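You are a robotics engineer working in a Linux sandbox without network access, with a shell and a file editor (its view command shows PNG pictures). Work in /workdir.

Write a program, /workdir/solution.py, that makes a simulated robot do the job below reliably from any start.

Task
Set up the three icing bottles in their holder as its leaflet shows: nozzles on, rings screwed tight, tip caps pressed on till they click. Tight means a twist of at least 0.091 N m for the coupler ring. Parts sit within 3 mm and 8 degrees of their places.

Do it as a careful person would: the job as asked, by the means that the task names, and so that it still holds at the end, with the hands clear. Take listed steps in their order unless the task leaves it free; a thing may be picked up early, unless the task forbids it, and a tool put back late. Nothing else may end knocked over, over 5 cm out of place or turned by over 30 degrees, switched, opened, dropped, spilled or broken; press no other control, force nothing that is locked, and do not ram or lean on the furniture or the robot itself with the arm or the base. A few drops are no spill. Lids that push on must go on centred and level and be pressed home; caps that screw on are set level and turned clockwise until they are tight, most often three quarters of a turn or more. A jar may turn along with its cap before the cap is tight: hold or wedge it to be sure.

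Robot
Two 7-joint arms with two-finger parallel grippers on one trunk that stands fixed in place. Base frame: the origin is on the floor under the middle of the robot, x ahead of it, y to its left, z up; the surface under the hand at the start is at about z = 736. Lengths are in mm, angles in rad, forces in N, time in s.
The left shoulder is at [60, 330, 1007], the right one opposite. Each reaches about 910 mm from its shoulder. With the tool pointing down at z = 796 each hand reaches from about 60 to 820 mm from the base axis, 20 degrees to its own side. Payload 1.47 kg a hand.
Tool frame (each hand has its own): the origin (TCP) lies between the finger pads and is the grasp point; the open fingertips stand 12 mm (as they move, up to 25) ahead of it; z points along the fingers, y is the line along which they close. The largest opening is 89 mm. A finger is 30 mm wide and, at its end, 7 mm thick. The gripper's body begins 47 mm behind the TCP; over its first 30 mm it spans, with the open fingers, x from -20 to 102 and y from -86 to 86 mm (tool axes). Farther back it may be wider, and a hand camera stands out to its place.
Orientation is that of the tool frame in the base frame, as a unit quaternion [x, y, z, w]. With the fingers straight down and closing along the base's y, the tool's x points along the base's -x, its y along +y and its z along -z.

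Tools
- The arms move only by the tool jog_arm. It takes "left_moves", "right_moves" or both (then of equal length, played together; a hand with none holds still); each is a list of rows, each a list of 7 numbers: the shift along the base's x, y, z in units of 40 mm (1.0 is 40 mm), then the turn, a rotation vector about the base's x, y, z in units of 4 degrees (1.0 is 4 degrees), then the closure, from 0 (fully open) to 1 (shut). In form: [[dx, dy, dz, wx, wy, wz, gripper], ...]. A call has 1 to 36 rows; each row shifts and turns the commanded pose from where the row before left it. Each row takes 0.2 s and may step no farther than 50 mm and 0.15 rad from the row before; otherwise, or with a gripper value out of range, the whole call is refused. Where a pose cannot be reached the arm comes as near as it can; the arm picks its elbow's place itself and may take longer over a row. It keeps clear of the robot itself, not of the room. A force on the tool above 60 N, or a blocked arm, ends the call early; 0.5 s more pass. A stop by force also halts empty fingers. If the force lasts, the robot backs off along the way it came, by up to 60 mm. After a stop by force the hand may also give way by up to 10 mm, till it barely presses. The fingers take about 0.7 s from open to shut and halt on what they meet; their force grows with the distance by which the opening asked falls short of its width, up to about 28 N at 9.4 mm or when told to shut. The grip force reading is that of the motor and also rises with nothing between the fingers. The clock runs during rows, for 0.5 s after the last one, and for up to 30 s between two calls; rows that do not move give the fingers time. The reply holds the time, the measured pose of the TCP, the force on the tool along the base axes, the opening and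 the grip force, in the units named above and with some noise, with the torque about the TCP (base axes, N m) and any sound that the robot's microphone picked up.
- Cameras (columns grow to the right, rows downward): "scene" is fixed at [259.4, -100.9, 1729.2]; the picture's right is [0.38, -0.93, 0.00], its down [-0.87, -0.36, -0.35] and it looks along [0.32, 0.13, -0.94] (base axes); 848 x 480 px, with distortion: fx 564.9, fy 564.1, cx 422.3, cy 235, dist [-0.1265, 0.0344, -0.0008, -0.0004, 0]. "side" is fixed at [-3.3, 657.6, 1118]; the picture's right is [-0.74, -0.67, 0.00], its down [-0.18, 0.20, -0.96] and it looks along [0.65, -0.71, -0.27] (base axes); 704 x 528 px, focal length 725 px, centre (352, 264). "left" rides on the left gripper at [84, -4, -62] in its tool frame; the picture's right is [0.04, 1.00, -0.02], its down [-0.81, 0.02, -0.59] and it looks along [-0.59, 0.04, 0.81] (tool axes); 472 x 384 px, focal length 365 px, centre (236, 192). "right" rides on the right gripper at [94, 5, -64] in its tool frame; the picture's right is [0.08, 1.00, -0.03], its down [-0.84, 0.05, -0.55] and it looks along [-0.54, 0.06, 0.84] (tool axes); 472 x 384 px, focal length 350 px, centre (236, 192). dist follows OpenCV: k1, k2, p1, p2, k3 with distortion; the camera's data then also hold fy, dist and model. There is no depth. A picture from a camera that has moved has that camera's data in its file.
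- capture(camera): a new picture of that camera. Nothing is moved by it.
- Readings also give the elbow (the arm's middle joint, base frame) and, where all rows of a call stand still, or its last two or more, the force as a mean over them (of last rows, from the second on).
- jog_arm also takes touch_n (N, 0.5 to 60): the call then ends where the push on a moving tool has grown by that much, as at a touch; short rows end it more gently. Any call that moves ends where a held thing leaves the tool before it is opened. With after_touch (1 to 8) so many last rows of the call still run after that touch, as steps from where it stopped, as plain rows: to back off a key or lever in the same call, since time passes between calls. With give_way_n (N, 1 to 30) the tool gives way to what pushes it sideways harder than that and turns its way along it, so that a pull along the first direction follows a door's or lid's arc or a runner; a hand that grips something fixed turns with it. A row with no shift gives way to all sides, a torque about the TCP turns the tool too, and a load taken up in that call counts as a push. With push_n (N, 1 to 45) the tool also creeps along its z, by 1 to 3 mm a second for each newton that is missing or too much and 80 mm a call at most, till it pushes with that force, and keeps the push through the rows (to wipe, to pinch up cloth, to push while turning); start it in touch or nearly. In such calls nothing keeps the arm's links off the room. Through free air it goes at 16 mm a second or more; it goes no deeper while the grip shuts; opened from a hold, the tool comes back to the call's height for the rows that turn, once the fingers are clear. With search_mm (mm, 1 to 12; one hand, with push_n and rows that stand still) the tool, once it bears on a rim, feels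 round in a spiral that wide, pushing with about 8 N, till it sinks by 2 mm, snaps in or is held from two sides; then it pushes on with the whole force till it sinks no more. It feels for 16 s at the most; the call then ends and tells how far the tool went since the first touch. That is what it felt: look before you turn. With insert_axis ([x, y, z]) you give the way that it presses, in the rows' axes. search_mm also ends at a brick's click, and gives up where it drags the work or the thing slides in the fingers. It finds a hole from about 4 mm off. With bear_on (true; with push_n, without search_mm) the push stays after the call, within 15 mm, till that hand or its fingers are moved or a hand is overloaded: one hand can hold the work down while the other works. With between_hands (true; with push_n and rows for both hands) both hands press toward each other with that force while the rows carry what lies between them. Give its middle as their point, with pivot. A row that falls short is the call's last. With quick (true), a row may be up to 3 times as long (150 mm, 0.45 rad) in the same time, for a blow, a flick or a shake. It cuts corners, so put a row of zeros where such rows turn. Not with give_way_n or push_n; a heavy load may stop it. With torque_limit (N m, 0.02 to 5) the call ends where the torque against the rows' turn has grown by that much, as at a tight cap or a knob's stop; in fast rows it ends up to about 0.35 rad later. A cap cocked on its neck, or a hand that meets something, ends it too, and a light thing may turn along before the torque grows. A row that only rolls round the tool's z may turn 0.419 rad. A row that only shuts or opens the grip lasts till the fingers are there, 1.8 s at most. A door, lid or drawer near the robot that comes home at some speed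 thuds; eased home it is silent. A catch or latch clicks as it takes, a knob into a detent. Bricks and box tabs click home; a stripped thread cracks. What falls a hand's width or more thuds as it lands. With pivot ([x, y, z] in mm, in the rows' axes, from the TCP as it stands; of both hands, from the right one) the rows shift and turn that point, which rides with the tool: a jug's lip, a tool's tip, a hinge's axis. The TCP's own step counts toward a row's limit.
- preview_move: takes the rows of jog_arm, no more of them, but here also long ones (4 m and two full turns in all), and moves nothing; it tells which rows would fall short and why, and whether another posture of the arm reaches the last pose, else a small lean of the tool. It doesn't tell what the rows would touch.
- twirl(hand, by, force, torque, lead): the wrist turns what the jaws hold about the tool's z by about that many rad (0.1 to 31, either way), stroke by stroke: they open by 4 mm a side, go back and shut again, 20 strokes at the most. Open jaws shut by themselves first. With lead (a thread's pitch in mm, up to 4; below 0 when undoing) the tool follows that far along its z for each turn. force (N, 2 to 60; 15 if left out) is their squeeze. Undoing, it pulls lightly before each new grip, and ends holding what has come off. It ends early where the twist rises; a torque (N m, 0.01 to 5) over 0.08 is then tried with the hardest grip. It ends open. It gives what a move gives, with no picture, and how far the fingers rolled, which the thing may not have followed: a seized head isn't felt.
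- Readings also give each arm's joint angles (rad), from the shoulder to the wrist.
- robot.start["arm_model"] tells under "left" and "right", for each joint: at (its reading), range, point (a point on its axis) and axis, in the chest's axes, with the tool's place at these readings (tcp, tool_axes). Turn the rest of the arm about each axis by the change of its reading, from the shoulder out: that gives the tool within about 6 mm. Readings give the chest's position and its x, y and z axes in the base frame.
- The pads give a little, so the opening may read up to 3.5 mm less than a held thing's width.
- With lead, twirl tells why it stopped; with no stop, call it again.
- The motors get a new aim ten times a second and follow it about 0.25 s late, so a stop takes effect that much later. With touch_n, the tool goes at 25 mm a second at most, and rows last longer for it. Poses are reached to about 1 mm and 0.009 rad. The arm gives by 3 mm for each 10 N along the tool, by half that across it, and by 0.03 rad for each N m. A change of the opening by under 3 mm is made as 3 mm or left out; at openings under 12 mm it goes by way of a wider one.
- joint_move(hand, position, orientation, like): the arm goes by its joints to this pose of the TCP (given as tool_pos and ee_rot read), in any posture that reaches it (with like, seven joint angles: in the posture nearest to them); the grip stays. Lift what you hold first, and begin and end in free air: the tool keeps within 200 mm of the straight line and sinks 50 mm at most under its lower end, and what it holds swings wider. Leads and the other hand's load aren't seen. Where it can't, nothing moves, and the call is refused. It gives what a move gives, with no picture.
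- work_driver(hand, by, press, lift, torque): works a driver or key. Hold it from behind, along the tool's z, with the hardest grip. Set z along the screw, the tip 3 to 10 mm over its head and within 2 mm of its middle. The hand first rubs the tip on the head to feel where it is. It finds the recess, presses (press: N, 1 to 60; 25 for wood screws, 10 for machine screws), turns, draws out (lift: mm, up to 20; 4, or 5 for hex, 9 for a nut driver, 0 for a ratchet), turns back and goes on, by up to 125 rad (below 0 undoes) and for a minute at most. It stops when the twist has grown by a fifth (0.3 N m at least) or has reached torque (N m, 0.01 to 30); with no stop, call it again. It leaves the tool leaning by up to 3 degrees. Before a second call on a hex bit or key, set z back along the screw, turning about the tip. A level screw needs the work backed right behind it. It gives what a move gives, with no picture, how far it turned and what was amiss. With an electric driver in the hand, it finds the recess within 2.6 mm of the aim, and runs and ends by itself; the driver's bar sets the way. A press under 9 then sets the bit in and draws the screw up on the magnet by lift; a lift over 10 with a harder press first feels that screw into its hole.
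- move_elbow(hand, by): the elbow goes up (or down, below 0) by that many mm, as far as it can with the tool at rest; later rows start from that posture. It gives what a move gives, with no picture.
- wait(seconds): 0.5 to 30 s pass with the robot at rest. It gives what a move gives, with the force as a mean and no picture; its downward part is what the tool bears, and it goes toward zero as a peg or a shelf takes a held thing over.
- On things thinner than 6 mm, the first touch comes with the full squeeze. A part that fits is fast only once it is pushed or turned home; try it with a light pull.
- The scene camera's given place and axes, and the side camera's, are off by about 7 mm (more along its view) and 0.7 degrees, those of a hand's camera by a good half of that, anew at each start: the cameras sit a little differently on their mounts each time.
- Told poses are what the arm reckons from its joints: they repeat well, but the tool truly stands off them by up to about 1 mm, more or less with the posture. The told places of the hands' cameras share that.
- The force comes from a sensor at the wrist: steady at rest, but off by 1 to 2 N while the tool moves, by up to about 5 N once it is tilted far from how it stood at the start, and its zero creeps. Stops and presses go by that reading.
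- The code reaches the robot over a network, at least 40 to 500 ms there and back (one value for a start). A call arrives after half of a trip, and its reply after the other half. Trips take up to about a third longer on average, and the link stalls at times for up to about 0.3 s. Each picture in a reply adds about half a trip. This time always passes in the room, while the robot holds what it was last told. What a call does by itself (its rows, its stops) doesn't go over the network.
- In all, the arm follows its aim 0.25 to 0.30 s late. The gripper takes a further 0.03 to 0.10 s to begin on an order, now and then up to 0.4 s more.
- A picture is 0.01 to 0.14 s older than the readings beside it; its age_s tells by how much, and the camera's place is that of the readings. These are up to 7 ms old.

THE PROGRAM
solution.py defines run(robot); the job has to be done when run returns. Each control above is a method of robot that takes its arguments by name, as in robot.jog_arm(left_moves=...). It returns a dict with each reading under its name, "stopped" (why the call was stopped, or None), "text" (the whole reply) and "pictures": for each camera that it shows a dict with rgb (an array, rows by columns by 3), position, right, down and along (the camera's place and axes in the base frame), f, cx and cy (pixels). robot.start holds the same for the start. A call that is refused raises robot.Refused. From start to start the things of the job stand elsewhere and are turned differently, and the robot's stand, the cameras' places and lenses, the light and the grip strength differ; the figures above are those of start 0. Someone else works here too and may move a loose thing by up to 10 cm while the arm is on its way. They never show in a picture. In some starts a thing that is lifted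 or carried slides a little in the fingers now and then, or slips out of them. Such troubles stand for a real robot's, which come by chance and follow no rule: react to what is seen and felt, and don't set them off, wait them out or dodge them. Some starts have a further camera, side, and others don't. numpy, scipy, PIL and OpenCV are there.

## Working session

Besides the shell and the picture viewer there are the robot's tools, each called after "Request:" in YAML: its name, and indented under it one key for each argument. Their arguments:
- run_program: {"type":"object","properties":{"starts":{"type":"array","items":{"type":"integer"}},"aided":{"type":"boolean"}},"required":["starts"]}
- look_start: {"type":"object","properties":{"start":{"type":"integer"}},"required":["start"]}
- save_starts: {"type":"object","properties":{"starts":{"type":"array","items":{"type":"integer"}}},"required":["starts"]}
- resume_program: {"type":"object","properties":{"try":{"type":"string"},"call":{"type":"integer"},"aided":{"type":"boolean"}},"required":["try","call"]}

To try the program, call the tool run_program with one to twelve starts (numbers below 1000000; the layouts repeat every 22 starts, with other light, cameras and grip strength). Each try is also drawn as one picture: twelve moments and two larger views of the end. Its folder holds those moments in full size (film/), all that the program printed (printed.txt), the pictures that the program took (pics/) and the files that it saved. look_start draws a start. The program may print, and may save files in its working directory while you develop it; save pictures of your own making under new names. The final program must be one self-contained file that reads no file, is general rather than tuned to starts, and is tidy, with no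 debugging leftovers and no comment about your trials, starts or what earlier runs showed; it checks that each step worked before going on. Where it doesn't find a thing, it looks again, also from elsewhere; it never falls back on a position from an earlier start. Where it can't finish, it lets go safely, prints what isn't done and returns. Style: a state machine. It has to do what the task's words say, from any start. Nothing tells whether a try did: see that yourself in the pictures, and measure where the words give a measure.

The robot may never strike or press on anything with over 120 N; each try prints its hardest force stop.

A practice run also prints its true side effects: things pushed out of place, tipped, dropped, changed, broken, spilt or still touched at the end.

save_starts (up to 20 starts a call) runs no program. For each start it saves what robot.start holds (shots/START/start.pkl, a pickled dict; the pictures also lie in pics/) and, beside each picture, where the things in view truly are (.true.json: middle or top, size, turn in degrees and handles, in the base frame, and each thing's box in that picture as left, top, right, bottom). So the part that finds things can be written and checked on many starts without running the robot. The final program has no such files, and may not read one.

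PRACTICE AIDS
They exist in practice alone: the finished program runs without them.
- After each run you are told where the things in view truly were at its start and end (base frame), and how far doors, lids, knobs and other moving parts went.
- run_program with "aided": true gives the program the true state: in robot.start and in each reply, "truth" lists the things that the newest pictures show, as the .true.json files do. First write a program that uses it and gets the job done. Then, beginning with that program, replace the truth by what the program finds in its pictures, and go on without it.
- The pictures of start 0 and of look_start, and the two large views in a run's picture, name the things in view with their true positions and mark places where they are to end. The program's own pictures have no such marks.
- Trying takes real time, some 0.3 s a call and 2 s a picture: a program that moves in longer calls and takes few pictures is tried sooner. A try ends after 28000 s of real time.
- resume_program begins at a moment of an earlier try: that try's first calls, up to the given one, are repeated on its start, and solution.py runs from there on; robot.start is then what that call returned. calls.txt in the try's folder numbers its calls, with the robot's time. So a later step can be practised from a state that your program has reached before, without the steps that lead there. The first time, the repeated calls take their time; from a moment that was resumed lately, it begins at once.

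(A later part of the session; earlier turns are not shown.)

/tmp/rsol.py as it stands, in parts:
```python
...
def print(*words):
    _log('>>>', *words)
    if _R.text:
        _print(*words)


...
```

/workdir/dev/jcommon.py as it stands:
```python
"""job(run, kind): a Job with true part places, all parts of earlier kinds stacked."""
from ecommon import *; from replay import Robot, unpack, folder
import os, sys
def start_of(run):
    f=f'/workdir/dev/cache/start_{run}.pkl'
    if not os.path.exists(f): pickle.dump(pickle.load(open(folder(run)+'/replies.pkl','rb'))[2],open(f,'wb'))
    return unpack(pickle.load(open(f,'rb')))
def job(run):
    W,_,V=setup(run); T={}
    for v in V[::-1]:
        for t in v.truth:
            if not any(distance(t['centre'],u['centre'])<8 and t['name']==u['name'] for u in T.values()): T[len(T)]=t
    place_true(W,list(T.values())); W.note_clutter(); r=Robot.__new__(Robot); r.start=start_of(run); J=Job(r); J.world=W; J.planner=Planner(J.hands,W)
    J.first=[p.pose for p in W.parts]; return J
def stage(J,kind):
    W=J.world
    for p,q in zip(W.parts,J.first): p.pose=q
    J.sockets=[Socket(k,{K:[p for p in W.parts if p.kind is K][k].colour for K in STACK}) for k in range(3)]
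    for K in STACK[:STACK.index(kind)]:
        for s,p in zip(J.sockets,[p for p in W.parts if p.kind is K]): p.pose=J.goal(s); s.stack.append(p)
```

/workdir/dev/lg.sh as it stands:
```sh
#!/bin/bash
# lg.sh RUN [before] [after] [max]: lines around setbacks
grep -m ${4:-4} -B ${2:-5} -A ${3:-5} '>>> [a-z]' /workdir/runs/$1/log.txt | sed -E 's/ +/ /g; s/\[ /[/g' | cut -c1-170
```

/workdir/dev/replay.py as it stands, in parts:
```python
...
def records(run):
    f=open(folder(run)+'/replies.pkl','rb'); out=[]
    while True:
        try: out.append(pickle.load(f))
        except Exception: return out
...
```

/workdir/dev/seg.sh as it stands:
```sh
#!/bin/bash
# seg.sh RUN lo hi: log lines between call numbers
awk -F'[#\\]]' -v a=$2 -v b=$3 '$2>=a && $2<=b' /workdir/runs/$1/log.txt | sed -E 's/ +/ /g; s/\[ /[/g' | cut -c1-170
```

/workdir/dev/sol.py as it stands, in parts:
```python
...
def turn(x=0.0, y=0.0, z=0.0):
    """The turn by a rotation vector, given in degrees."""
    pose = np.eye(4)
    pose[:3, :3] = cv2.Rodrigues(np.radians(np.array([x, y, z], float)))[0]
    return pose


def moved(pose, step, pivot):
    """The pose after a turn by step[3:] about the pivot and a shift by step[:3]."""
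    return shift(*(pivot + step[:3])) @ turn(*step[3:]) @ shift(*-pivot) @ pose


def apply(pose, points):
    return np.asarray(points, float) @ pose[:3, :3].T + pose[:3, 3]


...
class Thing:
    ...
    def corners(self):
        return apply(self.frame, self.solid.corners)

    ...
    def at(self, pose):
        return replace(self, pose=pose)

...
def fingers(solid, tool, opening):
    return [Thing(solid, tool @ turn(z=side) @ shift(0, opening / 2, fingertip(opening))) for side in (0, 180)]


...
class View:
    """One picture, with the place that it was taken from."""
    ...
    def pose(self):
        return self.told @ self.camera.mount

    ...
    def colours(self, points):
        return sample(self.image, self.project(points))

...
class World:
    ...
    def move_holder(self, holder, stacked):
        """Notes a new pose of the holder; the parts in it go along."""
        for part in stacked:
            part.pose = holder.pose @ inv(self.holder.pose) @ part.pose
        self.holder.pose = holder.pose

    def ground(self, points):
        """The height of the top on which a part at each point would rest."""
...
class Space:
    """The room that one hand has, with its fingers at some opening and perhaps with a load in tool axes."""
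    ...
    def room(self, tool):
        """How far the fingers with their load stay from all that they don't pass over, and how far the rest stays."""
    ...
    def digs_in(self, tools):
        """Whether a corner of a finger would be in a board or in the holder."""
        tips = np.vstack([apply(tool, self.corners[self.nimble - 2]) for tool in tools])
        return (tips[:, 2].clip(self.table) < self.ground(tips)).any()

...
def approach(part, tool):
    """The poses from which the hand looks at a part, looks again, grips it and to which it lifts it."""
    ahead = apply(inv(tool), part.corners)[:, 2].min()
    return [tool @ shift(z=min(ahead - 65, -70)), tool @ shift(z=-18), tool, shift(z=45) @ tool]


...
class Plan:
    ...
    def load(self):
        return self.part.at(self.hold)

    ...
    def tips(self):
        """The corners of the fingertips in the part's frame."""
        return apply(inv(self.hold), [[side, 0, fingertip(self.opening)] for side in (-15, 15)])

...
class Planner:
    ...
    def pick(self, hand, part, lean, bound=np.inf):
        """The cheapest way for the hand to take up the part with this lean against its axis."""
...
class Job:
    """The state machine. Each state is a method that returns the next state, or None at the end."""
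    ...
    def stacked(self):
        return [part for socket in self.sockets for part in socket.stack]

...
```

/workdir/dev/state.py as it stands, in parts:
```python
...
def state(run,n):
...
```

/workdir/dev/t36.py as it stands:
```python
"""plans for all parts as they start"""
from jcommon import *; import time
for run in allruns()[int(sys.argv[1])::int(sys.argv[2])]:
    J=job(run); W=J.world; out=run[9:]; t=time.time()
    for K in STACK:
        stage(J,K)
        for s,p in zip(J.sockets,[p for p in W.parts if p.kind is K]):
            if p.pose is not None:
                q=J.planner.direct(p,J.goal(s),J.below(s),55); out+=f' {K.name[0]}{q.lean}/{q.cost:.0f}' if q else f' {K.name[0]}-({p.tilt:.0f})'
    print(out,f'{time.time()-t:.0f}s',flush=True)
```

```bash
cd /workdir/dev; cat > t38.py <<'E'
from state import *
np.set_printoptions(precision=1,suppress=True)
J=state('022_start46',488); W=J.world; plan=J.plan; part=plan.part
print(part,plan.lean,plan.hand.side,J.socket.number,[ (s.number,s.stage,s.colours[sol.CAP_KIND]) for s in J.sockets])
tool=part.pose@sol.inv(plan.hold); tips=np.vstack([f.corners for f in sol.fingers(sol.FINGER,tool,plan.opening)])
print('  over ground',(tips[:,2]-W.ground(tips)).min())
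S=sol.Space(plan.hand,W,plan.opening,but=[part]); print([S.room(t) for t in sol.approach(part,tool)],S.digs_in([tool]))
for l in sol.LEANS:
    p=J.planner.pick(plan.hand,part,l)
    if p: print(l,p.cost)
for b in W.boards: print(b.corners[1::2])
E
timeout 280 python3 t38.py; cat build.py | head -30
```

```text
import glob,sys
src=''.join(open(f).read() for f in sorted(glob.glob('/workdir/dev/src/*.py'))).rstrip()+'\n'
open('/workdir/dev/sol.py','w').write(src)
if len(sys.argv)>1:
    open('/workdir/solution.py','w').write(src+''.join(open(f'/workdir/dev/{x}.py').read() for x in sys.argv[1:] if x!='final'))Traceback (most recent call last):
  File "/workdir/dev/t38.py", line 4, in <module>
    print(part,plan.lean,plan.hand.side,J.socket.number,[ (s.number,s.stage,s.colours[sol.CAP_KIND]) for s in J.sockets])
                                        ^^^^^^^^^^^^^^^
AttributeError: 'NoneType' object has no attribute 'number'
```

```bash
cd /workdir/dev; cat replay.py | head -60; sed -i 's/,488)/,493)/' t38.py; timeout 500 python3 t38.py
```

```text
"""python3 replay.py RUN [own]: replays a recorded try with the current source (or its own solution.py)."""
import pickle,sys,glob,types,cv2,numpy as np
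class End(BaseException): pass
def folder(run): return glob.glob(f'/workdir/runs/{run}')[0]
def records(run):
    f=open(folder(run)+'/replies.pkl','rb'); out=[]
    while True:
        try: out.append(pickle.load(f))
        except Exception: return out
def unpack(r):
    if isinstance(r,dict):
        r=dict(r); r['pictures']={c:dict(p,rgb=cv2.imdecode(p['rgb'],1)) for c,p in r.get('pictures',{}).items()}
    return r
class Robot:
    class Refused(Exception): pass
    def __init__(s,run,until=10**9): s.R=records(run); s.start=unpack(s.R[0][2]); s.k=0; s.until=until
    def __getattr__(s,name):
        def call(**a):
            s.k+=1
            if s.k>=len(s.R) or s.k>s.until: raise End('end of record')
            n,b,r=s.R[s.k]
            if n!=name or set(a)!=set(b): raise End(f'diverged at {s.k}: {name} {list(a)} vs {n} {list(b)}')
            if isinstance(r,str): raise s.Refused(r)
            return unpack(r)
        return call
def module(run=None):
    src=open(folder(run)+'/solution.py').read() if run else open('/workdir/dev/sol.py').read()+open('/workdir/dev/debug.py').read()
    open('/tmp/rsol.py','w').write(src); m=types.ModuleType('sol'); sys.modules['sol']=m
    exec(compile(src,'/tmp/rsol.py','exec'),m.__dict__); return m
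def replay(run,until=10**9,own=False,quiet=False):
    import io,contextlib
    m=module(run if own else None); r=Robot(run,until)
    try:
        with contextlib.redirect_stdout(io.StringIO() if quiet else sys.stdout): m.run(r,save=False)
    except End as e:
        print(e); tb=e.__traceback__; m.frames={}
        while tb: m.frames[tb.tb_frame.f_code.co_name]=tb.tb_frame.f_locals; tb=tb.tb_next
    return m
if __name__=='__main__': replay(sys.argv[1],own=len(sys.argv)>2)
end of record
green cap -45 right 1 [(0, <Stage.DONE: 6>, 'blue'), (1, <Stage.CAP: 4>, 'green'), (2, <Stage.DONE: 6>, 'pink')]
  over ground -10.14288815175405
[(np.float64(46.10080820824544), np.float64(72.55032465990041)), (np.float64(5.796754810410288), np.float64(24.875702059004638)), (np.float64(-0.1403579101122574), np.float64(15.858477211382237)), (np.float64(11.683190226553947), np.float64(37.463965116328495))] True
[[835.4 192.8 738.9]
 [583.7 222.7 738.9]
 [855.5 361.9 738.9]
 [603.9 391.9 738.9]]
[[ 700.7 -357.5  738.9]
 [ 526.4 -278.5  738.9]
 [ 775.8 -191.9  738.9]
 [ 601.4 -112.9  738.9]]
```

```bash
cd /workdir/dev; cat stress.py; grep -l "not where it was" ../runs/01[4-9]*/printed.txt ../runs/02*/printed.txt | xargs grep -c "not where it was"; grep -l RELOCATE ../runs/*/log.txt; timeout 500 python3 t36.py 0 2 | tail -30
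```

```text
# ======================= stress test: drops parts on purpose =======================
_plain_take, _plain_run = Job.take, run
_DROPS = {}


def take(self):
    following = _plain_take(self)
    if not _DROPS:
        _DROPS['rng'] = rng = np.random.default_rng(int(abs(self.world.holder.foot).sum() * 1000))
        P = self.world.parts
        _DROPS['parts'] = [P[rng.integers(3) + 3 * k] for k in range(4) if k or rng.random() < 0.5]
    rng, hand = _DROPS['rng'], self.hand
    if self.plan.part in _DROPS['parts']:
        _DROPS['parts'].remove(self.plan.part)
        step = np.array([*rng.uniform(-12, 12, 2), rng.uniform(0, 70), *rng.uniform(-12, 12, 2), 0])
        hand.jog([step / 3] * 3)
        hand.grip(hand.opening + 9)
        if self.plan.part.kind is BOTTLE_KIND:
            hand.rise(30)
        hand.grip(0)
        raise Setback(f"dropped the {self.plan.part} on purpose from {45 + step[2]:.0f}")
    return following


Job.take = take
../runs/015_start11/printed.txt:2
../runs/016_start21/printed.txt:1
../runs/017_start17/printed.txt:1
../runs/017_start20/printed.txt:1
../runs/019_start12/printed.txt:1
../runs/019_start27/printed.txt:1
../runs/019_start32/printed.txt:1
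../runs/020_start22/printed.txt:1
../runs/020_start25/printed.txt:1
../runs/020_start29/printed.txt:1
../runs/021_start31/printed.txt:1
../runs/021_start34/printed.txt:3
../runs/022_start49/printed.txt:1
../runs/013_start11/log.txt
../runs/013_start26/log.txt
../runs/015_start11/log.txt
../runs/016_start21/log.txt
0 b0/1 b0/1 b0/1 n0/0 n0/1 n0/1 r0/0 r0/0 r0/0 c0/2 c0/1 c0/2 4s
2 b24/17 b12/9 b12/8 n35/29 n12/8 n12/8 r35/28 r12/7 r0/0 c35/23 c12/7 c-(180) 11s
5 b0/2 b0/1 b12/13 n0/0 n0/0 n12/9 r0/3 r0/0 r12/11 c0/0 c0/0 c12/11 5s
8 b12/9 b0/0 b12/8 n0/0 n0/0 n0/0 r0/0 r0/0 r-12/14 c0/0 c0/7 c0/0 5s
12 b12/12 b0/1 b24/21 n24/24 n0/6 n0/0 r24/20 r0/5 r0/0 c24/19 c12/10 c0/0 10s
14 b24/19 b0/2 b12/9 n12/8 n0/2 n0/0 r12/17 r0/0 r0/0 c12/7 c0/0 c0/0 8s
17 b0/3 b0/1 b-45/48 n35/28 n0/2 n0/0 r0/8 r24/16 r0/0 c12/10 c24/17 c0/0 10s
20 b0/1 b12/12 b24/30 n0/0 n0/0 n12/9 r0/0 r0/0 r12/11 c0/0 c0/0 c12/11 6s
26 b12/9 b0/0 b-35/31 n0/1 n0/0 n0/0 r0/3 r0/0 r0/0 c0/3 c-55/47 c-12/12 7s
```

```bash
cd /workdir/dev; for r in 019_start12 019_start27 019_start32 022_start49; do echo == $r; ./lg.sh $r 3 6 2 | cut -c1-120; done
```

```text
== 019_start12
[671 #322] TAKE blue cap right lean 24 cost 19 socket 0 
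[686 #328] track blue cap 0.82 by [0.7 0.2 -0. -0. 0. 0. ] err [-0.4 1.5 -1.1] tilt 0/0
[690 #330] track blue cap 0.11 by [2.7 3.3 0.1 -0. -0. 0. ] err [-52.8 21.9 -1.1] tilt 0/0
[690 #330] >>> take: the blue cap is not where it was
[690 #330] RECOVER
[693 #331] SEARCH
[706 #339] stereo [726.6 -360.5 755. ]
[706 #339] found blue cap 0.94 err [-0.7 1.6 -1.1] tilt 0/0 
[706 #339] TAKE blue cap right lean 24 cost 14 socket 0 
[716 #343] track blue cap 0.97 by [-0.1 -0.6 -0. 0. -0. -0. ] err [-0.8 0.9 -1.1] tilt 0/0
== 019_start27
[429 #231] TAKE white ring right lean 0 cost 0 socket 0 
[440 #236] track white ring 0.89 by [0.2 0. -0. 0. 0. 0. ] err [-0.1 0.1 0.1] tilt 0/0
[444 #238] track white ring 0.01 by [2.5 0.4 -0.1 -0. -0. -0.1] err [38.4 -49.5 0.1] tilt 0/0
[444 #238] >>> take: the white ring is not where it was
[444 #238] RECOVER
[446 #239] SEARCH
[459 #247] stereo [646.9 -259.9 745.5]
[459 #247] found white ring 0.87 err [0.6 -0.5 0.1] tilt 0/0 
[459 #247] TAKE white ring right lean 0 cost 0 socket 1 
[466 #251] track white ring 0.91 by [-0.1 0.1 -0. 0. 0. 0. ] err [0.5 -0.3 0.2] tilt 0/0
== 019_start32
[489 #269] track white ring 0.72 by [0.3 0.7 0.1 -0.5 0.1 0. ] err [0.9 0.4 -0.7] tilt 1/0
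[489 #269] TAKE white ring right lean 12 cost 8 socket 2 
[502 #275] track white ring 0.10 by [4.6 -7.4 -0.1 -0. -0. 0.1] err [20.1 -71.4 -1.1] tilt 0/0
[502 #275] >>> take: the white ring is not where it was
[502 #275] RECOVER
[504 #276] SEARCH
[514 #283] stereo [610.5 -332. 752.7]
[514 #283] found white ring 0.68 err [-0.6 0.3 -1. ] tilt 0/0 
[514 #283] TAKE white ring right lean 12 cost 8 socket 2 
[521 #287] track white ring 0.94 by [-0.3 -0.3 0.1 -0. -0. -0. ] err [-0.9 0. -0.9] tilt 0/0
== 022_start49
[311 #181] TAKE white ring right lean 12 cost 10 socket 2 
[320 #185] track white ring 0.87 by [0.3 0.1 0. 0. 0. 0.1] err [-1.2 -0.8 -0.5] tilt 0/0
[324 #187] track white ring 0.06 by [1.3 -1.9 -0. -0. -0. 0.1] err [-34.9 80.3 -0.6] tilt 0/0
[324 #187] >>> take: the white ring is not where it was
[324 #187] RECOVER
[326 #188] SEARCH
[337 #196] stereo [756.8 -273.8 745.1]
[337 #196] found white ring 0.75 err [-0.6 -1. -0.3] tilt 0/0 
[337 #196] TAKE white ring right lean 12 cost 7 socket 0 
[349 #200] track white ring 0.86 by [0.3 0.1 0. 0. 0. 0.1] err [-0.3 -0.9 -0.3] tilt 0/0
```

```bash
cd /workdir/dev; cat debug.py; cat > stress2.py <<'E'


# ======================= stress test: the holder is not where it is believed to be; no scene camera =======================
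_plain_take, _plain_screw, _plain_wide = Job.take, Job.screw, Job.wide_view
_S = {}


def _rng(self):
    if not _S:
        _S['rng'] = rng = np.random.default_rng(int(abs(np.array(self.robot.start['left_tool_pos'])).sum() * 10))
        _S['blind'] = rng.random() < 0.4
        _S['at'] = set(rng.choice(15, 3, replace=False))
        _S['n'] = 0
        print('STRESS', _S)
    return _S['rng']


def _mislead(self):
    rng, world = _rng(self), self.world
    if _S['n'] in _S['at']:
        change = np.array([*apply(turn(z=rng.uniform(0, 360)), [rng.uniform(25, 90), 0, 0]), 0, 0, rng.uniform(-15, 15)])
        world.move_holder(world.holder.at(moved(world.holder.pose, change, world.holder.foot)), self.stacked())
        print('STRESS holder belief moved by', change.round(), 'at', _S['n'])
    _S['n'] += 1


def take(self):
    following = _plain_take(self)
    _mislead(self)
    return following


def screw(self):
    _mislead(self)
    return _plain_screw(self)


def wide_view(self):
    _rng(self)
    view = _plain_wide(self)
    if _S['blind'] and not self.lookout:
        picture = dict(self.robot.capture(camera="scene")["pictures"]["scene"])
        picture["rgb"] = cv2.GaussianBlur(picture["rgb"], (0, 0), 25)
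        return View(self.scene, picture)
    return view


Job.take, Job.screw, Job.wide_view = take, screw, wide_view
E
python3 - <<'E'
import pickle,glob,numpy as np
for s in range(0,44):
    try: d=pickle.load(open(f'/workdir/shots/{s}/start.pkl','rb'))
    except Exception: continue
    rng=np.random.default_rng(int(abs(np.array(d['left_tool_pos'])).sum()*10)); print(s,int(rng.random()<0.4),sorted(map(int,rng.choice(15,3,replace=False))),end='; ')
E
```

```text
# ======================= development only =======================
import pickle as _pickle, time as _time, traceback as _traceback, functools as _functools
np.set_printoptions(precision=1, suppress=True, linewidth=200)
_NAME = {'star': 'gold', 'writing': 'silver', 'leaf': 'black', 'coupler': 'white'}


class _Recorder:
    def __init__(self, robot, save=True):
        self.robot, self.Refused, self.start = robot, robot.Refused, robot.start
        self.file = open('replies.pkl', 'wb') if save else None
        self.text = open('log.txt', 'w') if save else None
        self.count, self.now, self.truth, self.last = 0, 0.0, [], robot.start
        self.note('start', {}, robot.start)

    def note(self, name, arguments, reply):
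        if isinstance(reply, dict):
            self.now = reply.get('time_s', self.now)
            if 'time_s' in reply:
                self.last = reply
            if reply.get('pictures') and 'truth' in reply:
                self.truth = reply['truth']
            if self.file:
                reply = dict(reply)
                reply['pictures'] = {c: dict(p, rgb=cv2.imencode('.png', p['rgb'], [cv2.IMWRITE_PNG_COMPRESSION, 1])[1]) for c, p in reply.get('pictures', {}).items()}
        if self.file:
            _pickle.dump((name, arguments, reply), self.file)
            self.file.flush()

    def __getattr__(self, name):
        def call(**arguments):
            try:
                reply = getattr(self.robot, name)(**arguments)
            except self.Refused as refusal:
                self.note(name, arguments, str(refusal))
                raise
            self.count += 1
            self.note(name, arguments, reply)
            extra = [l for l in reply['text'].splitlines() if name != 'capture' and not l.startswith(('time_s', 'left', 'right', 'chest'))]
            extra = [l[:150] for l in extra if 'as much as was asked' not in l and 'stops so far' not in l and 'by the amount asked' not in l]
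            if extra:
                _log('  !', name, *extra)
            return reply
        return call


_R, CALLS = None, []


def _log(*words):
    _print(f'[{_R.now:.0f} #{_R.count}]', *words, flush=True, file=_R.text)


_print = print


def print(*words):
    _log('>>>', *words)
    if _R.text:
        _print(*words)


def _error(thing):
    if thing is None or not _R.truth:
        return ''
    if isinstance(thing, Part):
        c = [t for t in _R.truth if t['name'].endswith(thing.kind.name) and _NAME.get(t['name'].split()[0], t['name'].split()[0]) == thing.colour]
    elif thing.solid is not HOLDER:
        thing = replace(thing, solid=BOTTLE)
        c = [t for t in _R.truth if t['name'].endswith('icing bottle')]
    else:
        c = [t for t in _R.truth if t['name'] == 'bottle holder']
    if not c:
        return 'no truth'
    t = min(c, key=lambda t: distance(t['centre'], thing.middle))
    return f"err {thing.middle - t['centre']} tilt {angle_between(thing.axis, UP):.0f}/{t['tilt']}"


def _trim():
    for call in CALLS[-40:-6]:
        for x in call[2]:
            for v in x if isinstance(x, list) else [x]:
                if isinstance(v, View) and call[0] < _R.count - 4:
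                    for key in ('edges', 'slopes', 'contrast', 'background', 'roundness'):
                        v.__dict__.pop(key, None)


def _hook():
    g = globals()

    def state(name):
        old = getattr(Job, name)

        @_functools.wraps(old)
        def new(self):
            t = _time.process_time()
            g['_JOB'] = self
            if name not in ('choose',):
                p = self.plan
                _log(name.upper(), *([p.part, p.hand.side, f'lean {p.lean} cost {p.cost:.0f} socket {self.socket.number}', 'stopover' * (p.stopover is not None)] if name == 'take' else []))
            try:
                return old(self)
            finally:
                if _time.process_time() - t > 6:
                    _log(f'  {name} cpu {_time.process_time() - t:.0f}')
                if name == 'calibrate':
                    _log('  holder', _error(self.world.holder), self.world.scale.round(3))
        setattr(Job, name, new)
    for name in STATES:
        state(name)

    def wrapped(owner, name, say):
        old = getattr(owner, name) if owner else g[name]

        @_functools.wraps(old)
        def new(*a, **k):
            r = old(*a, **k)
            words = say(r, *a, **k)
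            _trim()
            CALLS.append((_R.count, name, [replace(x) if isinstance(x, Thing) else list(x) if isinstance(x, list) else x for x in a], k, r, _R.truth)) if not _R.text else None
            if words:
                _log('  ' + words)
            return r
        setattr(owner, name, new) if owner else g.__setitem__(name, new)
    wrapped(None, 'track', lambda r, thing, *a, **k: r[1] is not None and f"track {thing if isinstance(thing, Part) else 'base'} {r[0]:.2f} by {difference(thing.pose, r[1].pose)} {_error(r[1])}")
    wrapped(None, 'find_load', lambda r, load, before, view: f"load {r[0]:.2f} by {difference(load.pose, r[1].pose)} {_error(r[1].at(view.tool @ r[1].pose))} open {view.opening}")
    wrapped(World, 'search', lambda r, w, part, views, *a: r and f"found {part} {support(part, views, w.blockers([part])):.2f} {_error(part)} {'doubtful' * bool(part.doubtful)}")
    wrapped(Hand, 'bear_down', lambda r, h, f, a: f"press {f:.0f} {a} {h.tool[:3, 3]} F {h.reading[h.side + '_contact_force']}")
    wrapped(Job, 'stereo', lambda r, j, t, *a: f'stereo {t}')
    wrapped(Hand, 'feel', lambda r, h, goal, force, *a, **k: r and f"touch {force} left {difference(h.tool, goal)[:3]} F {np.array(h.reading[h.side + '_contact_force'])}")
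    wrapped(Hand, 'jog', lambda r, h, steps, *a, **k: 'torque_limit' in k and f"turn {np.sum(steps, 0)[5]:.0f} lim {k['torque_limit']} stop {bool(r)} z {h.tool[2, 3]} M {h.reading[h.side + '_moment']} F {h.reading[h.side + '_contact_force']} open {h.opening}")


STATES = [n for n in 'overview calibrate read search choose take put_aside put_on check screw click recover finish inspect relocate study nudge'.split() if hasattr(Job, n)]
_hook()


def run(robot, save=True):
    global _R
    _R = _Recorder(robot, save)
    try:
        Job(_R).run()
    except Exception:
        if not save:
            raise
        print(_traceback.format_exc())
    _log('END cpu', round(_time.process_time()))
0 1 [0, 1, 6]; 1 1 [2, 4, 14]; 2 0 [2, 5, 10]; 3 0 [6, 8, 11]; 4 0 [0, 5, 9]; 5 0 [4, 10, 12]; 6 1 [6, 10, 12]; 7 1 [2, 8, 9]; 8 1 [1, 6, 13]; 9 0 [1, 3, 11]; 10 0 [2, 7, 12]; 11 1 [9, 11, 13]; 12 1 [0, 1, 8]; 13 1 [4, 9, 12]; 14 1 [0, 13, 14]; 15 1 [4, 10, 11]; 16 0 [2, 12, 13]; 17 0 [2, 8, 10]; 18 0 [0, 3, 10]; 19 1 [3, 9, 14]; 20 1 [1, 6, 8]; 21 0 [6, 8, 9]; 22 1 [3, 10, 14]; 23 0 [7, 12, 13]; 24 0 [3, 7, 11]; 25 1 [9, 11, 12]; 26 0 [9, 10, 12]; 27 0 [0, 3, 7]; 28 1 [2, 4, 5]; 29 0 [1, 7, 9]; 30 0 [1, 5, 7]; 31 0 [1, 3, 14]; 32 1 [6, 10, 11]; 33 1 [4, 11, 14]; 34 1 [2, 7, 12]; 35 0 [4, 7, 12]; 36 0 [3, 8, 11]; 37 0 [0, 6, 7]; 38 0 [0, 3, 11]; 39 0 [0, 1, 3]; 
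```

```bash
cd /workdir/dev; python3 build.py debug stress2
```

```text
(no output)
```

Request:
run_program:
  starts: [1,9,16,27]
  aided: true

```text
start 1: the program ran to its end; ended at 1716 s after 908 calls; force stops 0; side effects: none; picture: runs/023_start1/film.png
truly, at the start (base frame, mm): bottle holder middle [585.0, -81.0, 762.0], turned 161.0 degrees; pink icing bottle middle [698.0, 172.0, 804.0], turned 174.0 degrees; star nozzle middle [681.0, -423.0, 768.0], turned 115.0 degrees; blue icing bottle middle [748.0, 57.0, 804.0], turned 10.0 degrees; writing nozzle middle [680.0, -520.0, 761.0], turned -19.0 degrees; green icing bottle middle [653.0, 65.0, 804.0], turned -123.0 degrees; leaf nozzle middle [649.0, -410.0, 768.0], turned 111.0 degrees; coupler ring middle [581.0, -364.0, 760.0], turned 128.0 degrees; pink tip cap middle [512.0, -521.0, 761.0], turned 61.0 degrees; coupler ring middle [574.0, -447.0, 760.0], turned -24.0 degrees; blue tip cap middle [523.0, -440.0, 761.0], turned -45.0 degrees; coupler ring middle [556.0, -505.0, 760.0], turned 28.0 degrees; green tip cap middle [535.0, -335.0, 761.0], turned -57.0 degrees; nozzle board middle [585.0, -450.0, 749.0], turned -109.0 degrees; bottle board middle [712.0, 116.0, 749.0], turned -86.0 degrees; tea towel middle [404.0, -707.0, 765.0], its own corners [[537.0, -723.0, 746.0], [479.0, -660.0, 746.0], [265.0, -730.0, 746.0], [369.0, -715.0, 772.0]], 21% lying open
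truly, at the end (base frame, mm): bottle holder middle [585.0, -80.0, 762.0], turned 160.0 degrees; pink icing bottle middle [661.0, -114.0, 804.0], turned 68.0 degrees; star nozzle middle [661.0, -114.0, 863.0], turned 153.0 degrees; blue icing bottle middle [582.0, -87.0, 804.0], turned -20.0 degrees; writing nozzle middle [680.0, -520.0, 761.0], turned -19.0 degrees; green icing bottle middle [505.0, -58.0, 804.0], turned -112.0 degrees; leaf nozzle middle [505.0, -57.0, 863.0], turned 149.0 degrees; coupler ring middle [661.0, -114.0, 843.0], turned -1.0 degrees; pink tip cap middle [661.0, -114.0, 874.0], turned 63.0 degrees; coupler ring middle [579.0, -449.0, 760.0], turned -23.0 degrees; blue tip cap middle [528.0, -442.0, 761.0], turned -44.0 degrees; coupler ring middle [505.0, -58.0, 843.0], turned -39.0 degrees; green tip cap middle [505.0, -57.0, 874.0], turned -17.0 degrees; nozzle board middle [590.0, -452.0, 749.0], turned -109.0 degrees; tea towel middle [404.0, -707.0, 765.0], its own corners [[537.0, -723.0, 746.0], [479.0, -660.0, 746.0], [265.0, -730.0, 746.0], [369.0, -715.0, 772.0]], 21% lying open; pink t-shirt middle [626.0, 444.0, 777.0], its own corners (two of the hem, then the upper outer ends) [[704.0, 432.0, 746.0], [632.0, 439.0, 746.0], [598.0, 550.0, 746.0], [664.0, 357.0, 746.0]], the middle of its top edge [548.0, 483.0, 750.0], 20% lying open
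STRESS {'rng': Generator(PCG64) at 0x7F1A209F6F80, 'blind': True, 'at': {np.int64(2), np.int64(4), np.int64(14)}, 'n': 0}
search: the white ring was not found
STRESS holder belief moved by [-62.  57.   0.   0.   0.  -3.] at 2
put_on: the holder is not where it was
STRESS holder belief moved by [-23. -39.   0.   0.   0.  -4.] at 4
put_on: the holder is not where it was
take: the silver nozzle is not where it was
nudge: no hand can get at the silver nozzle
take: the fingers met something on their way to the silver nozzle
take: the fingers met something on their way to the silver nozzle
take: the fingers met something on their way to the silver nozzle
take: the fingers met something on their way to the silver nozzle
take: the fingers met something on their way to the silver nozzle
take: the fingers met something on their way to the silver nozzle
take: the fingers met something on their way to the silver nozzle
take: the fingers met something on their way to the silver nozzle
take: the fingers met something on their way to the silver nozzle
take: the fingers met something on their way to the silver nozzle
Not done: the blue bottle has no nozzle.

start 9: the program ran to its end; ended at 1082 s after 598 calls; force stops 0; side effects: none; picture: runs/023_start9/film.png
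truly, at the start (base frame, mm): bottle holder middle [716.0, 55.0, 756.0], turned 148.0 degrees; pink icing bottle middle [824.0, 398.0, 792.0], turned -127.0 degrees; star nozzle middle [770.0, -355.0, 754.0], turned -47.0 degrees; green icing bottle middle [638.0, 299.0, 800.0], turned -50.0 degrees; writing nozzle middle [807.0, -254.0, 754.0], turned 23.0 degrees; blue icing bottle middle [847.0, 295.0, 800.0], turned -97.0 degrees; leaf nozzle middle [722.0, -349.0, 754.0], turned 79.0 degrees; coupler ring middle [604.0, -253.0, 754.0], turned 165.0 degrees; pink tip cap middle [769.0, -327.0, 755.0], turned 154.0 degrees; coupler ring middle [691.0, -310.0, 754.0], turned 119.0 degrees; green tip cap middle [733.0, -272.0, 755.0], turned -39.0 degrees; coupler ring middle [607.0, -306.0, 754.0], turned 71.0 degrees; blue tip cap middle [623.0, -207.0, 755.0], turned -144.0 degrees; nozzle board middle [690.0, -241.0, 742.0], turned -89.0 degrees; bottle board middle [763.0, 287.0, 742.0], turned -98.0 degrees
truly, at the end (base frame, mm): bottle holder middle [714.0, 52.0, 756.0], turned 144.0 degrees; pink icing bottle middle [781.0, -5.0, 800.0], turned -126.0 degrees; star nozzle middle [781.0, -5.0, 861.0], turned 27.0 degrees; green icing bottle middle [710.0, 46.0, 800.0], turned -126.0 degrees; writing nozzle middle [711.0, 46.0, 861.0], turned 49.0 degrees; blue icing bottle middle [639.0, 97.0, 800.0], turned -128.0 degrees; leaf nozzle middle [640.0, 97.0, 861.0], turned 162.0 degrees; coupler ring middle [639.0, 97.0, 841.0], turned -36.0 degrees; pink tip cap middle [781.0, -5.0, 873.0], turned 166.0 degrees; coupler ring middle [710.0, 46.0, 841.0], turned -31.0 degrees; green tip cap middle [711.0, 46.0, 873.0], turned -11.0 degrees; coupler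 ring middle [781.0, -5.0, 841.0], turned -163.0 degrees; blue tip cap middle [640.0, 97.0, 873.0], turned -124.0 degrees; tea towel middle [521.0, -526.0, 758.0], its own corners [[655.0, -532.0, 738.0], [592.0, -474.0, 738.0], [384.0, -560.0, 738.0], [487.0, -537.0, 765.0]], 21% lying open
STRESS {'rng': Generator(PCG64) at 0x7F01B891AF80, 'blind': False, 'at': {np.int64(3), np.int64(1), np.int64(11)}, 'n': 0}
STRESS holder belief moved by [  5. -50.   0.   0.   0.  -9.] at 1
put_on: the holder is not where it was
STRESS holder belief moved by [61.  2.  0.  0.  0. -9.] at 3
put_on: the green bottle can't reach its place in this grip
put_on: the green bottle can't reach its place in this grip
put_on: the holder is not where it was
STRESS holder belief moved by [ 21. -73.   0.   0.   0. -11.] at 11
put_on: the holder is not where it was
check: the holder is not where it was
Done: the three bottles stand in the holder with their nozzles, tight rings and clicked caps.

start 16: the program ran to its end; ended at 825 s after 463 calls; force stops 0; side effects: none; picture: runs/023_start16/film.png
truly, at the start (base frame, mm): bottle holder middle [508.0, 15.0, 747.0], turned 156.0 degrees; green icing bottle middle [437.0, 311.0, 781.0], turned -128.0 degrees; star nozzle middle [563.0, -377.0, 754.0], turned -146.0 degrees; blue icing bottle middle [588.0, 230.0, 789.0], turned 34.0 degrees; writing nozzle middle [679.0, -368.0, 754.0], turned 148.0 degrees; pink icing bottle middle [450.0, 186.0, 789.0], turned -23.0 degrees; leaf nozzle middle [545.0, -242.0, 754.0], turned -160.0 degrees; coupler ring middle [694.0, -213.0, 746.0], turned 30.0 degrees; green tip cap middle [535.0, -326.0, 747.0], turned -171.0 degrees; coupler ring middle [648.0, -280.0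, 746.0], turned 91.0 degrees; blue tip cap middle [520.0, -187.0, 747.0], turned 61.0 degrees; coupler ring middle [663.0, -334.0, 746.0], turned -14.0 degrees; pink tip cap middle [508.0, -264.0, 747.0], turned -16.0 degrees; nozzle board middle [601.0, -293.0, 734.0], turned -94.0 degrees; tea towel middle [453.0, -594.0, 751.0], its own corners [[587.0, -582.0, 731.0], [517.0, -532.0, 731.0], [322.0, -645.0, 731.0], [421.0, -609.0, 758.0]], 21% lying open; bottle board middle [578.0, 222.0, 734.0], turned -105.0 degrees
truly, at the end (base frame, mm): bottle holder middle [508.0, 16.0, 747.0], turned 154.0 degrees; green icing bottle middle [578.0, -26.0, 789.0], turned -118.0 degrees; star nozzle middle [578.0, -26.0, 847.0], turned -115.0 degrees; blue icing bottle middle [505.0, 10.0, 789.0], turned -118.0 degrees; writing nozzle middle [505.0, 10.0, 847.0], turned -119.0 degrees; pink icing bottle middle [432.0, 46.0, 789.0], turned -28.0 degrees; leaf nozzle middle [431.0, 46.0, 847.0], turned -126.0 degrees; coupler ring middle [432.0, 46.0, 827.0], turned -59.0 degrees; green tip cap middle [578.0, -26.0, 858.0], turned -137.0 degrees; coupler ring middle [505.0, 10.0, 827.0], turned 1.0 degrees; blue tip cap middle [505.0, 10.0, 858.0], turned 82.0 degrees; coupler ring middle [578.0, -26.0, 827.0], turned -93.0 degrees; pink tip cap middle [431.0, 46.0, 858.0], turned 18.0 degrees; pink t-shirt middle [436.0, 578.0, 762.0], its own corners (two of the hem, then the upper outer ends) [[515.0, 583.0, 732.0], [443.0, 574.0, 732.0], [387.0, 676.0, 731.0], [491.0, 501.0, 731.0]], the middle of its top edge [352.0, 601.0, 735.0], 20% lying open; tea towel middle [453.0, -594.0, 751.0], its own corners [[587.0, -582.0, 731.0], [517.0, -532.0, 731.0], [322.0, -645.0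, 731.0], [421.0, -609.0, 758.0]], 21% lying open; nozzle board middle [601.0, -293.0, 734.0], turned -94.0 degrees
STRESS {'rng': Generator(PCG64) at 0x7F41CC3E2F80, 'blind': False, 'at': {np.int64(2), np.int64(12), np.int64(13)}, 'n': 0}
STRESS holder belief moved by [ 45.  12.   0.   0.   0. -12.] at 2
put_on: the holder is not where it was
STRESS holder belief moved by [-29. -11.   0.   0.   0.  11.] at 12
screw: the holder is not where it was
STRESS holder belief moved by [61. 17.  0.  0.  0. -4.] at 13
screw: the holder is not where it was
Done: the three bottles stand in the holder with their nozzles, tight rings and clicked caps.

start 27: the program ran to its end; ended at 1179 s after 633 calls; force stops 0; side effects: none; picture: runs/023_start27/film.png
truly, at the start (base frame, mm): bottle holder middle [618.0, 20.0, 748.0], turned 3.0 degrees; pink icing bottle middle [697.0, 347.0, 791.0], turned 18.0 degrees; star nozzle middle [568.0, -389.0, 747.0], turned -83.0 degrees; blue icing bottle middle [739.0, 292.0, 791.0], turned -132.0 degrees; writing nozzle middle [683.0, -310.0, 754.0], turned 13.0 degrees; green icing bottle middle [565.0, 369.0, 791.0], turned 29.0 degrees; leaf nozzle middle [723.0, -171.0, 754.0], turned 179.0 degrees; coupler ring middle [758.0, -273.0, 738.0], turned 165.0 degrees; pink tip cap middle [565.0, -279.0, 747.0], turned -159.0 degrees; coupler ring middle [560.0, -211.0, 746.0], turned 41.0 degrees; blue tip cap middle [584.0, -182.0, 747.0], turned -125.0 degrees; coupler ring middle [647.0, -260.0, 746.0], turned -109.0 degrees; green tip cap middle [708.0, -386.0, 740.0], turned 168.0 degrees; nozzle board middle [639.0, -255.0, 734.0], turned -84.0 degrees; tea towel middle [524.0, -598.0, 751.0],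 its own corners [[658.0, -584.0, 731.0], [587.0, -536.0, 731.0], [394.0, -652.0, 731.0], [492.0, -614.0, 758.0]], 21% lying open; bottle board middle [637.0, 295.0, 735.0], turned -90.0 degrees
truly, at the end (base frame, mm): bottle holder middle [618.0, 20.0, 748.0], turned 3.0 degrees; pink icing bottle middle [534.0, 23.0, 791.0], turned 1.0 degrees; star nozzle middle [533.0, 24.0, 850.0], turned 126.0 degrees; blue icing bottle middle [618.0, 28.0, 791.0], turned -89.0 degrees; writing nozzle middle [617.0, 27.0, 850.0], turned 62.0 degrees; green icing bottle middle [701.0, 32.0, 791.0], turned 2.0 degrees; leaf nozzle middle [701.0, 32.0, 850.0], turned -165.0 degrees; coupler ring middle [534.0, 23.0, 830.0], turned -62.0 degrees; pink tip cap middle [533.0, 24.0, 861.0], turned -158.0 degrees; coupler ring middle [618.0, 28.0, 830.0], turned -177.0 degrees; blue tip cap middle [617.0, 27.0, 861.0], turned -103.0 degrees; coupler ring middle [701.0, 32.0, 830.0], turned 46.0 degrees; green tip cap middle [701.0, 32.0, 861.0], turned -163.0 degrees; pink t-shirt middle [484.0, 573.0, 762.0], its own corners (two of the hem, then the upper outer ends) [[563.0, 579.0, 732.0], [491.0, 570.0, 732.0], [433.0, 670.0, 731.0], [541.0, 497.0, 731.0]], the middle of its top edge [400.0, 594.0, 735.0], 20% lying open; tea towel middle [524.0, -598.0, 751.0], its own corners [[658.0, -584.0, 731.0], [587.0, -536.0, 731.0], [394.0, -652.0, 731.0], [492.0, -614.0, 758.0]], 21% lying open
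STRESS {'rng': Generator(PCG64) at 0x7F57A17E6F80, 'blind': False, 'at': {np.int64(0), np.int64(3), np.int64(7)}, 'n': 0}
STRESS holder belief moved by [ 69. -51.   0.   0.   0.  -2.] at 0
put_on: the green bottle can't reach its place in this grip
put_on: the green bottle can't reach its place in this grip
put_on: the holder is not where it was
STRESS holder belief moved by [-24. -42.   0.   0.   0.   8.] at 3
put_on: the holder is not where it was
STRESS holder belief moved by [22. 13.  0.  0.  0. -2.] at 7
put_on: the holder is not where it was
put_on: stopped (left hand): the held thing left the tool; the commanded pose is now the measured one
Done: the three bottles stand in the holder with their nozzles, tight rings and clicked caps.
```

```bash
cd /workdir/dev; grep -E "found|>>>|stereo|holder|silver" ../runs/023_start1/log.txt | sed -E 's/ +/ /g; s/\[ /[/g; s/^\[[0-9]+ //' | cut -c1-120 | head -75
```

```text
#2] >>> STRESS {'rng': Generator(PCG64) at 0x7F1A209F6F80, 'blind': True, 'at': {np.int64(2), np.int64(4), np.int64(14)}
#32] holder err [0.5 1.2 -0.3] tilt 0/0 0.983
#50] stereo [700.5 117.7 759.6]
#50] found blue bottle 0.88 err [-0.7 1.8 -0.1] tilt 0/0 
#50] found green bottle 0.83 err [0.5 1.5 -0.2] tilt 0/0 
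#50] found pink bottle 0.81 err [-0.8 1.3 0.4] tilt 0/0 
#56] stereo [813. 62.7 759.6]
#64] stereo [665.5 -94.8 759.6]
#70] stereo [505.5 -39.8 759.6]
#81] stereo [678. -14.8 759.6]
#87] stereo [813. 72.7 759.6]
#87] found silver nozzle 0.38 err [84.3 564. 3. ] tilt 45/0 doubtful
#96] stereo [715.5 182.7 759.6]
#104] stereo [475.5 -194.8 759.6]
#110] stereo [660.5 -134.8 759.6]
#116] stereo [400. -550. 759.6]
#116] found blue cap 0.76 err [-0.2 -0. 0.6] tilt 0/0 
#116] found pink cap 0.81 err [0.5 0.2 -0. ] tilt 0/0 
#122] stereo [400. -330. 759.6]
#122] found green cap 0.74 err [0. -0.1 0.2] tilt 0/0 
#122] found white ring 0.70 err [-0.6 0.1 -0.3] tilt 0/0 
#128] stereo [400. -110. 759.6]
#136] stereo [400. 110. 759.6]
#142] stereo [400. 330. 759.6]
#148] stereo [400. 550. 759.6]
#156] stereo [600. -550. 759.6]
#156] found white ring 0.78 err [0.2 0.1 -0.2] tilt 0/0 
#156] found black nozzle 0.84 err [0.1 -0. 0.5] tilt 0/0 
#156] found gold nozzle 0.68 err [0.3 -0.7 -0.1] tilt 0/0 
#162] stereo [600. -330. 759.6]
#168] stereo [600. -110. 759.6]
#177] stereo [600. 110. 759.6]
#183] stereo [600. 330. 759.6]
#189] stereo [600. 550. 759.6]
#199] stereo [800. -550. 759.6]
#205] stereo [800. -330. 759.6]
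#211] stereo [800. -110. 759.6]
#221] stereo [800. 110. 759.6]
#227] stereo [800. 330. 759.6]
#233] stereo [800. 550. 759.6]
#233] >>> search: the white ring was not found
#296] >>> STRESS holder belief moved by [-62. 57. 0. 0. 0. -3.] at 2
#300] >>> put_on: the holder is not where it was
#322] stereo [584.6 -78.1 761.7]
#330] stereo [480. -172. 759.6]
#330] found pink bottle 0.89 err [-0.3 0.2 0.1] tilt 0/0 
#361] >>> STRESS holder belief moved by [-23. -39. 0. 0. 0. -4.] at 4
#365] >>> put_on: the holder is not where it was
#387] stereo [584.5 -78.8 761.7]
#395] stereo [436. 168. 759.6]
#395] found gold nozzle 0.84 err [0.4 0.8 -1. ] tilt 0/0 
#418] TAKE silver nozzle right lean 55 cost 64 socket 1 
#421] track silver nozzle 0.24 by [5.2 -5.3 0.4 4.7 -1.5 -0.1] err [89.2 557.8 3.2] tilt 46/0
#421] >>> take: the silver nozzle is not where it was
#429] stereo [764.3 44. 759.6]
#441] stereo [500.1 -35.1 759.6]
#447] stereo [764.3 44. 759.6]
#447] found silver nozzle 0.38 err [194.6 528.4 2.7] tilt 15/0 doubtful
#487] >>> nudge: no hand can get at the silver nozzle
#495] stereo [874.6 8.4 759.6]
#507] stereo [500.1 -35.1 759.6]
#512] stereo [874.6 8.4 759.6]
#524] stereo [500.1 -35.1 759.6]
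#531] stereo [400. -550. 759.6]
#537] stereo [400. -330. 759.6]
#543] stereo [400. -110. 759.6]
#551] stereo [400. 110. 759.6]
#557] stereo [400. 330. 759.6]
#563] stereo [400. 550. 759.6]
#571] stereo [600. -550. 759.6]
#577] stereo [600. -330. 759.6]
#583] stereo [600. -110. 759.6]
#592] stereo [600. 110. 759.6]
#598] stereo [600. 330. 759.6]
#604] stereo [600. 550. 759.6]
```

```bash
cd /workdir/dev; ./seg.sh 023_start1 605 700 | grep -v "RECOVER\| cpu " | cut -c1-130| head -40; ./seg.sh 023_start1 233 246 | cut -c1-130; grep -m3 -n capture ../runs/023_start1/calls.txt | cut -c1-100; python3 - <<'E'
from replay import *
R=[r for r in records('023_start1') if not isinstance(r[2],str)]
print([(n,r[1]['camera']) for n,r in enumerate(R) if r[0]=='capture' and (n<50 or 83<n<88 or 150<n<163 or 605<n<625)])
E
```

```text
[1208 #614] stereo [800. -550. 759.6]
[1208 #614] found silver nozzle 0.74 err [0.2 0.8 -0.2] tilt 0/0 
[1208 #614] TAKE silver nozzle right lean 0 cost 0 socket 1 
[1214 #618] track silver nozzle 0.55 by [-0.3 -0.4 -0. 0. -0. 0. ] err [-0.1 0.4 -0.2] tilt 0/0
[1218 #620] track silver nozzle 0.62 by [-0. 0. -0. 0. 0. 0.] err [-0.1 0.5 -0.2] tilt 0/0
[1220 #621] touch 5 left [0.1 0.1 -4.6] F [-0.2 0. 1.6]
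[1220 #621] >>> take: the fingers met something on their way to the silver nozzle
[1222 #622] SEARCH
[1232 #630] stereo [679.9 -519.5 759.6]
[1232 #630] found silver nozzle 0.69 err [0.5 0.6 -1.1] tilt 0/0 
[1232 #630] TAKE silver nozzle right lean 0 cost 1 socket 1 
[1239 #634] track silver nozzle 0.66 by [-1. 0.1 0.1 0. -0. -0. ] err [-0.6 0.6 -1. ] tilt 0/0
[1243 #636] track silver nozzle 0.69 by [-0.3 -0.5 0.1 -0. 0. 0. ] err [-0.9 0.1 -0.9] tilt 0/0
[1246 #637] touch 5 left [-0.9 0. -5.1] F [-0.4 0.2 2. ]
[1246 #637] >>> take: the fingers met something on their way to the silver nozzle
[1247 #638] SEARCH
[1257 #646] stereo [679.1 -519.9 759.6]
[1257 #646] found silver nozzle 0.72 err [0.5 0.6 -1.1] tilt 0/0 
[1257 #646] TAKE silver nozzle right lean 0 cost 2 socket 1 
[1263 #650] track silver nozzle 0.62 by [-0.3 0. 0. 0. 0. 0. ] err [0.1 0.6 -1.1] tilt 0/0
[1267 #652] track silver nozzle 0.72 by [-0.3 0.1 0. -0. 0. -0. ] err [-0.1 0.8 -1. ] tilt 0/0
[1270 #653] touch 5 left [-0. 0.3 -5.6] F [-0.2 -0.2 1.5]
[1270 #653] >>> take: the fingers met something on their way to the silver nozzle
[1271 #654] SEARCH
[1282 #662] stereo [679.9 -519.2 759.6]
[1282 #662] found silver nozzle 0.78 err [0.3 0.6 -1.1] tilt 0/0 
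[1282 #662] TAKE silver nozzle right lean 0 cost 3 socket 1 
[1289 #666] track silver nozzle 0.69 by [-1.2 -0.4 0.1 0. -0. 0. ] err [-0.9 0.2 -0.9] tilt 0/0
[1293 #668] track silver nozzle 0.74 by [0.5 -0. 0. -0. 0. 0. ] err [-0.4 0.2 -0.9] tilt 0/0
[1295 #669] touch 5 left [-0.7 0.3 -5.2] F [-0.2 0.5 1.3]
[1295 #669] >>> take: the fingers met something on their way to the silver nozzle
[1297 #670] SEARCH
[1308 #678] stereo [679.6 -519.8 759.6]
[1308 #678] found silver nozzle 0.65 err [0.3 0.6 -0.6] tilt 0/0 
[1308 #678] TAKE silver nozzle right lean 0 cost 4 socket 1 
[1316 #682] track silver nozzle 0.69 by [-0.2 -0.2 -0. 0. -0. -0. ] err [0. 0.4 -0.6] tilt 0/0
[1320 #684] track silver nozzle 0.71 by [-0. 0.1 0. -0. -0. -0. ] err [0. 0.5 -0.6] tilt 0/0
[1322 #685] touch 5 left [-1. -0.1 -5. ] F [0. 0.3 1.6]
[1322 #685] >>> take: the fingers met something on their way to the silver nozzle
[1324 #686] SEARCH
[602 #233] stereo [800. 550. 759.6]
[602 #233] >>> search: the white ring was not found
[602 #233] search cpu 329
[602 #233] STUDY
[620 #245] TAKE blue bottle left lean 12 cost 12 socket 1 
3:3 7.7 s capture
4:4 7.9 s capture
8:8 13.9 s capture
[(3, 'scene'), (4, 'scene'), (8, 'left'), (12, 'right'), (16, 'right'), (19, 'right'), (24, 'left'), (28, 'left'), (32, 'left'), (38, 'right'), (42, 'left'), (47, 'left'), (84, 'right'), (87, 'right'), (153, 'right'), (156, 'right'), (159, 'right'), (162, 'right'), (611, 'right'), (614, 'right'), (618, 'right'), (620, 'right')]
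```

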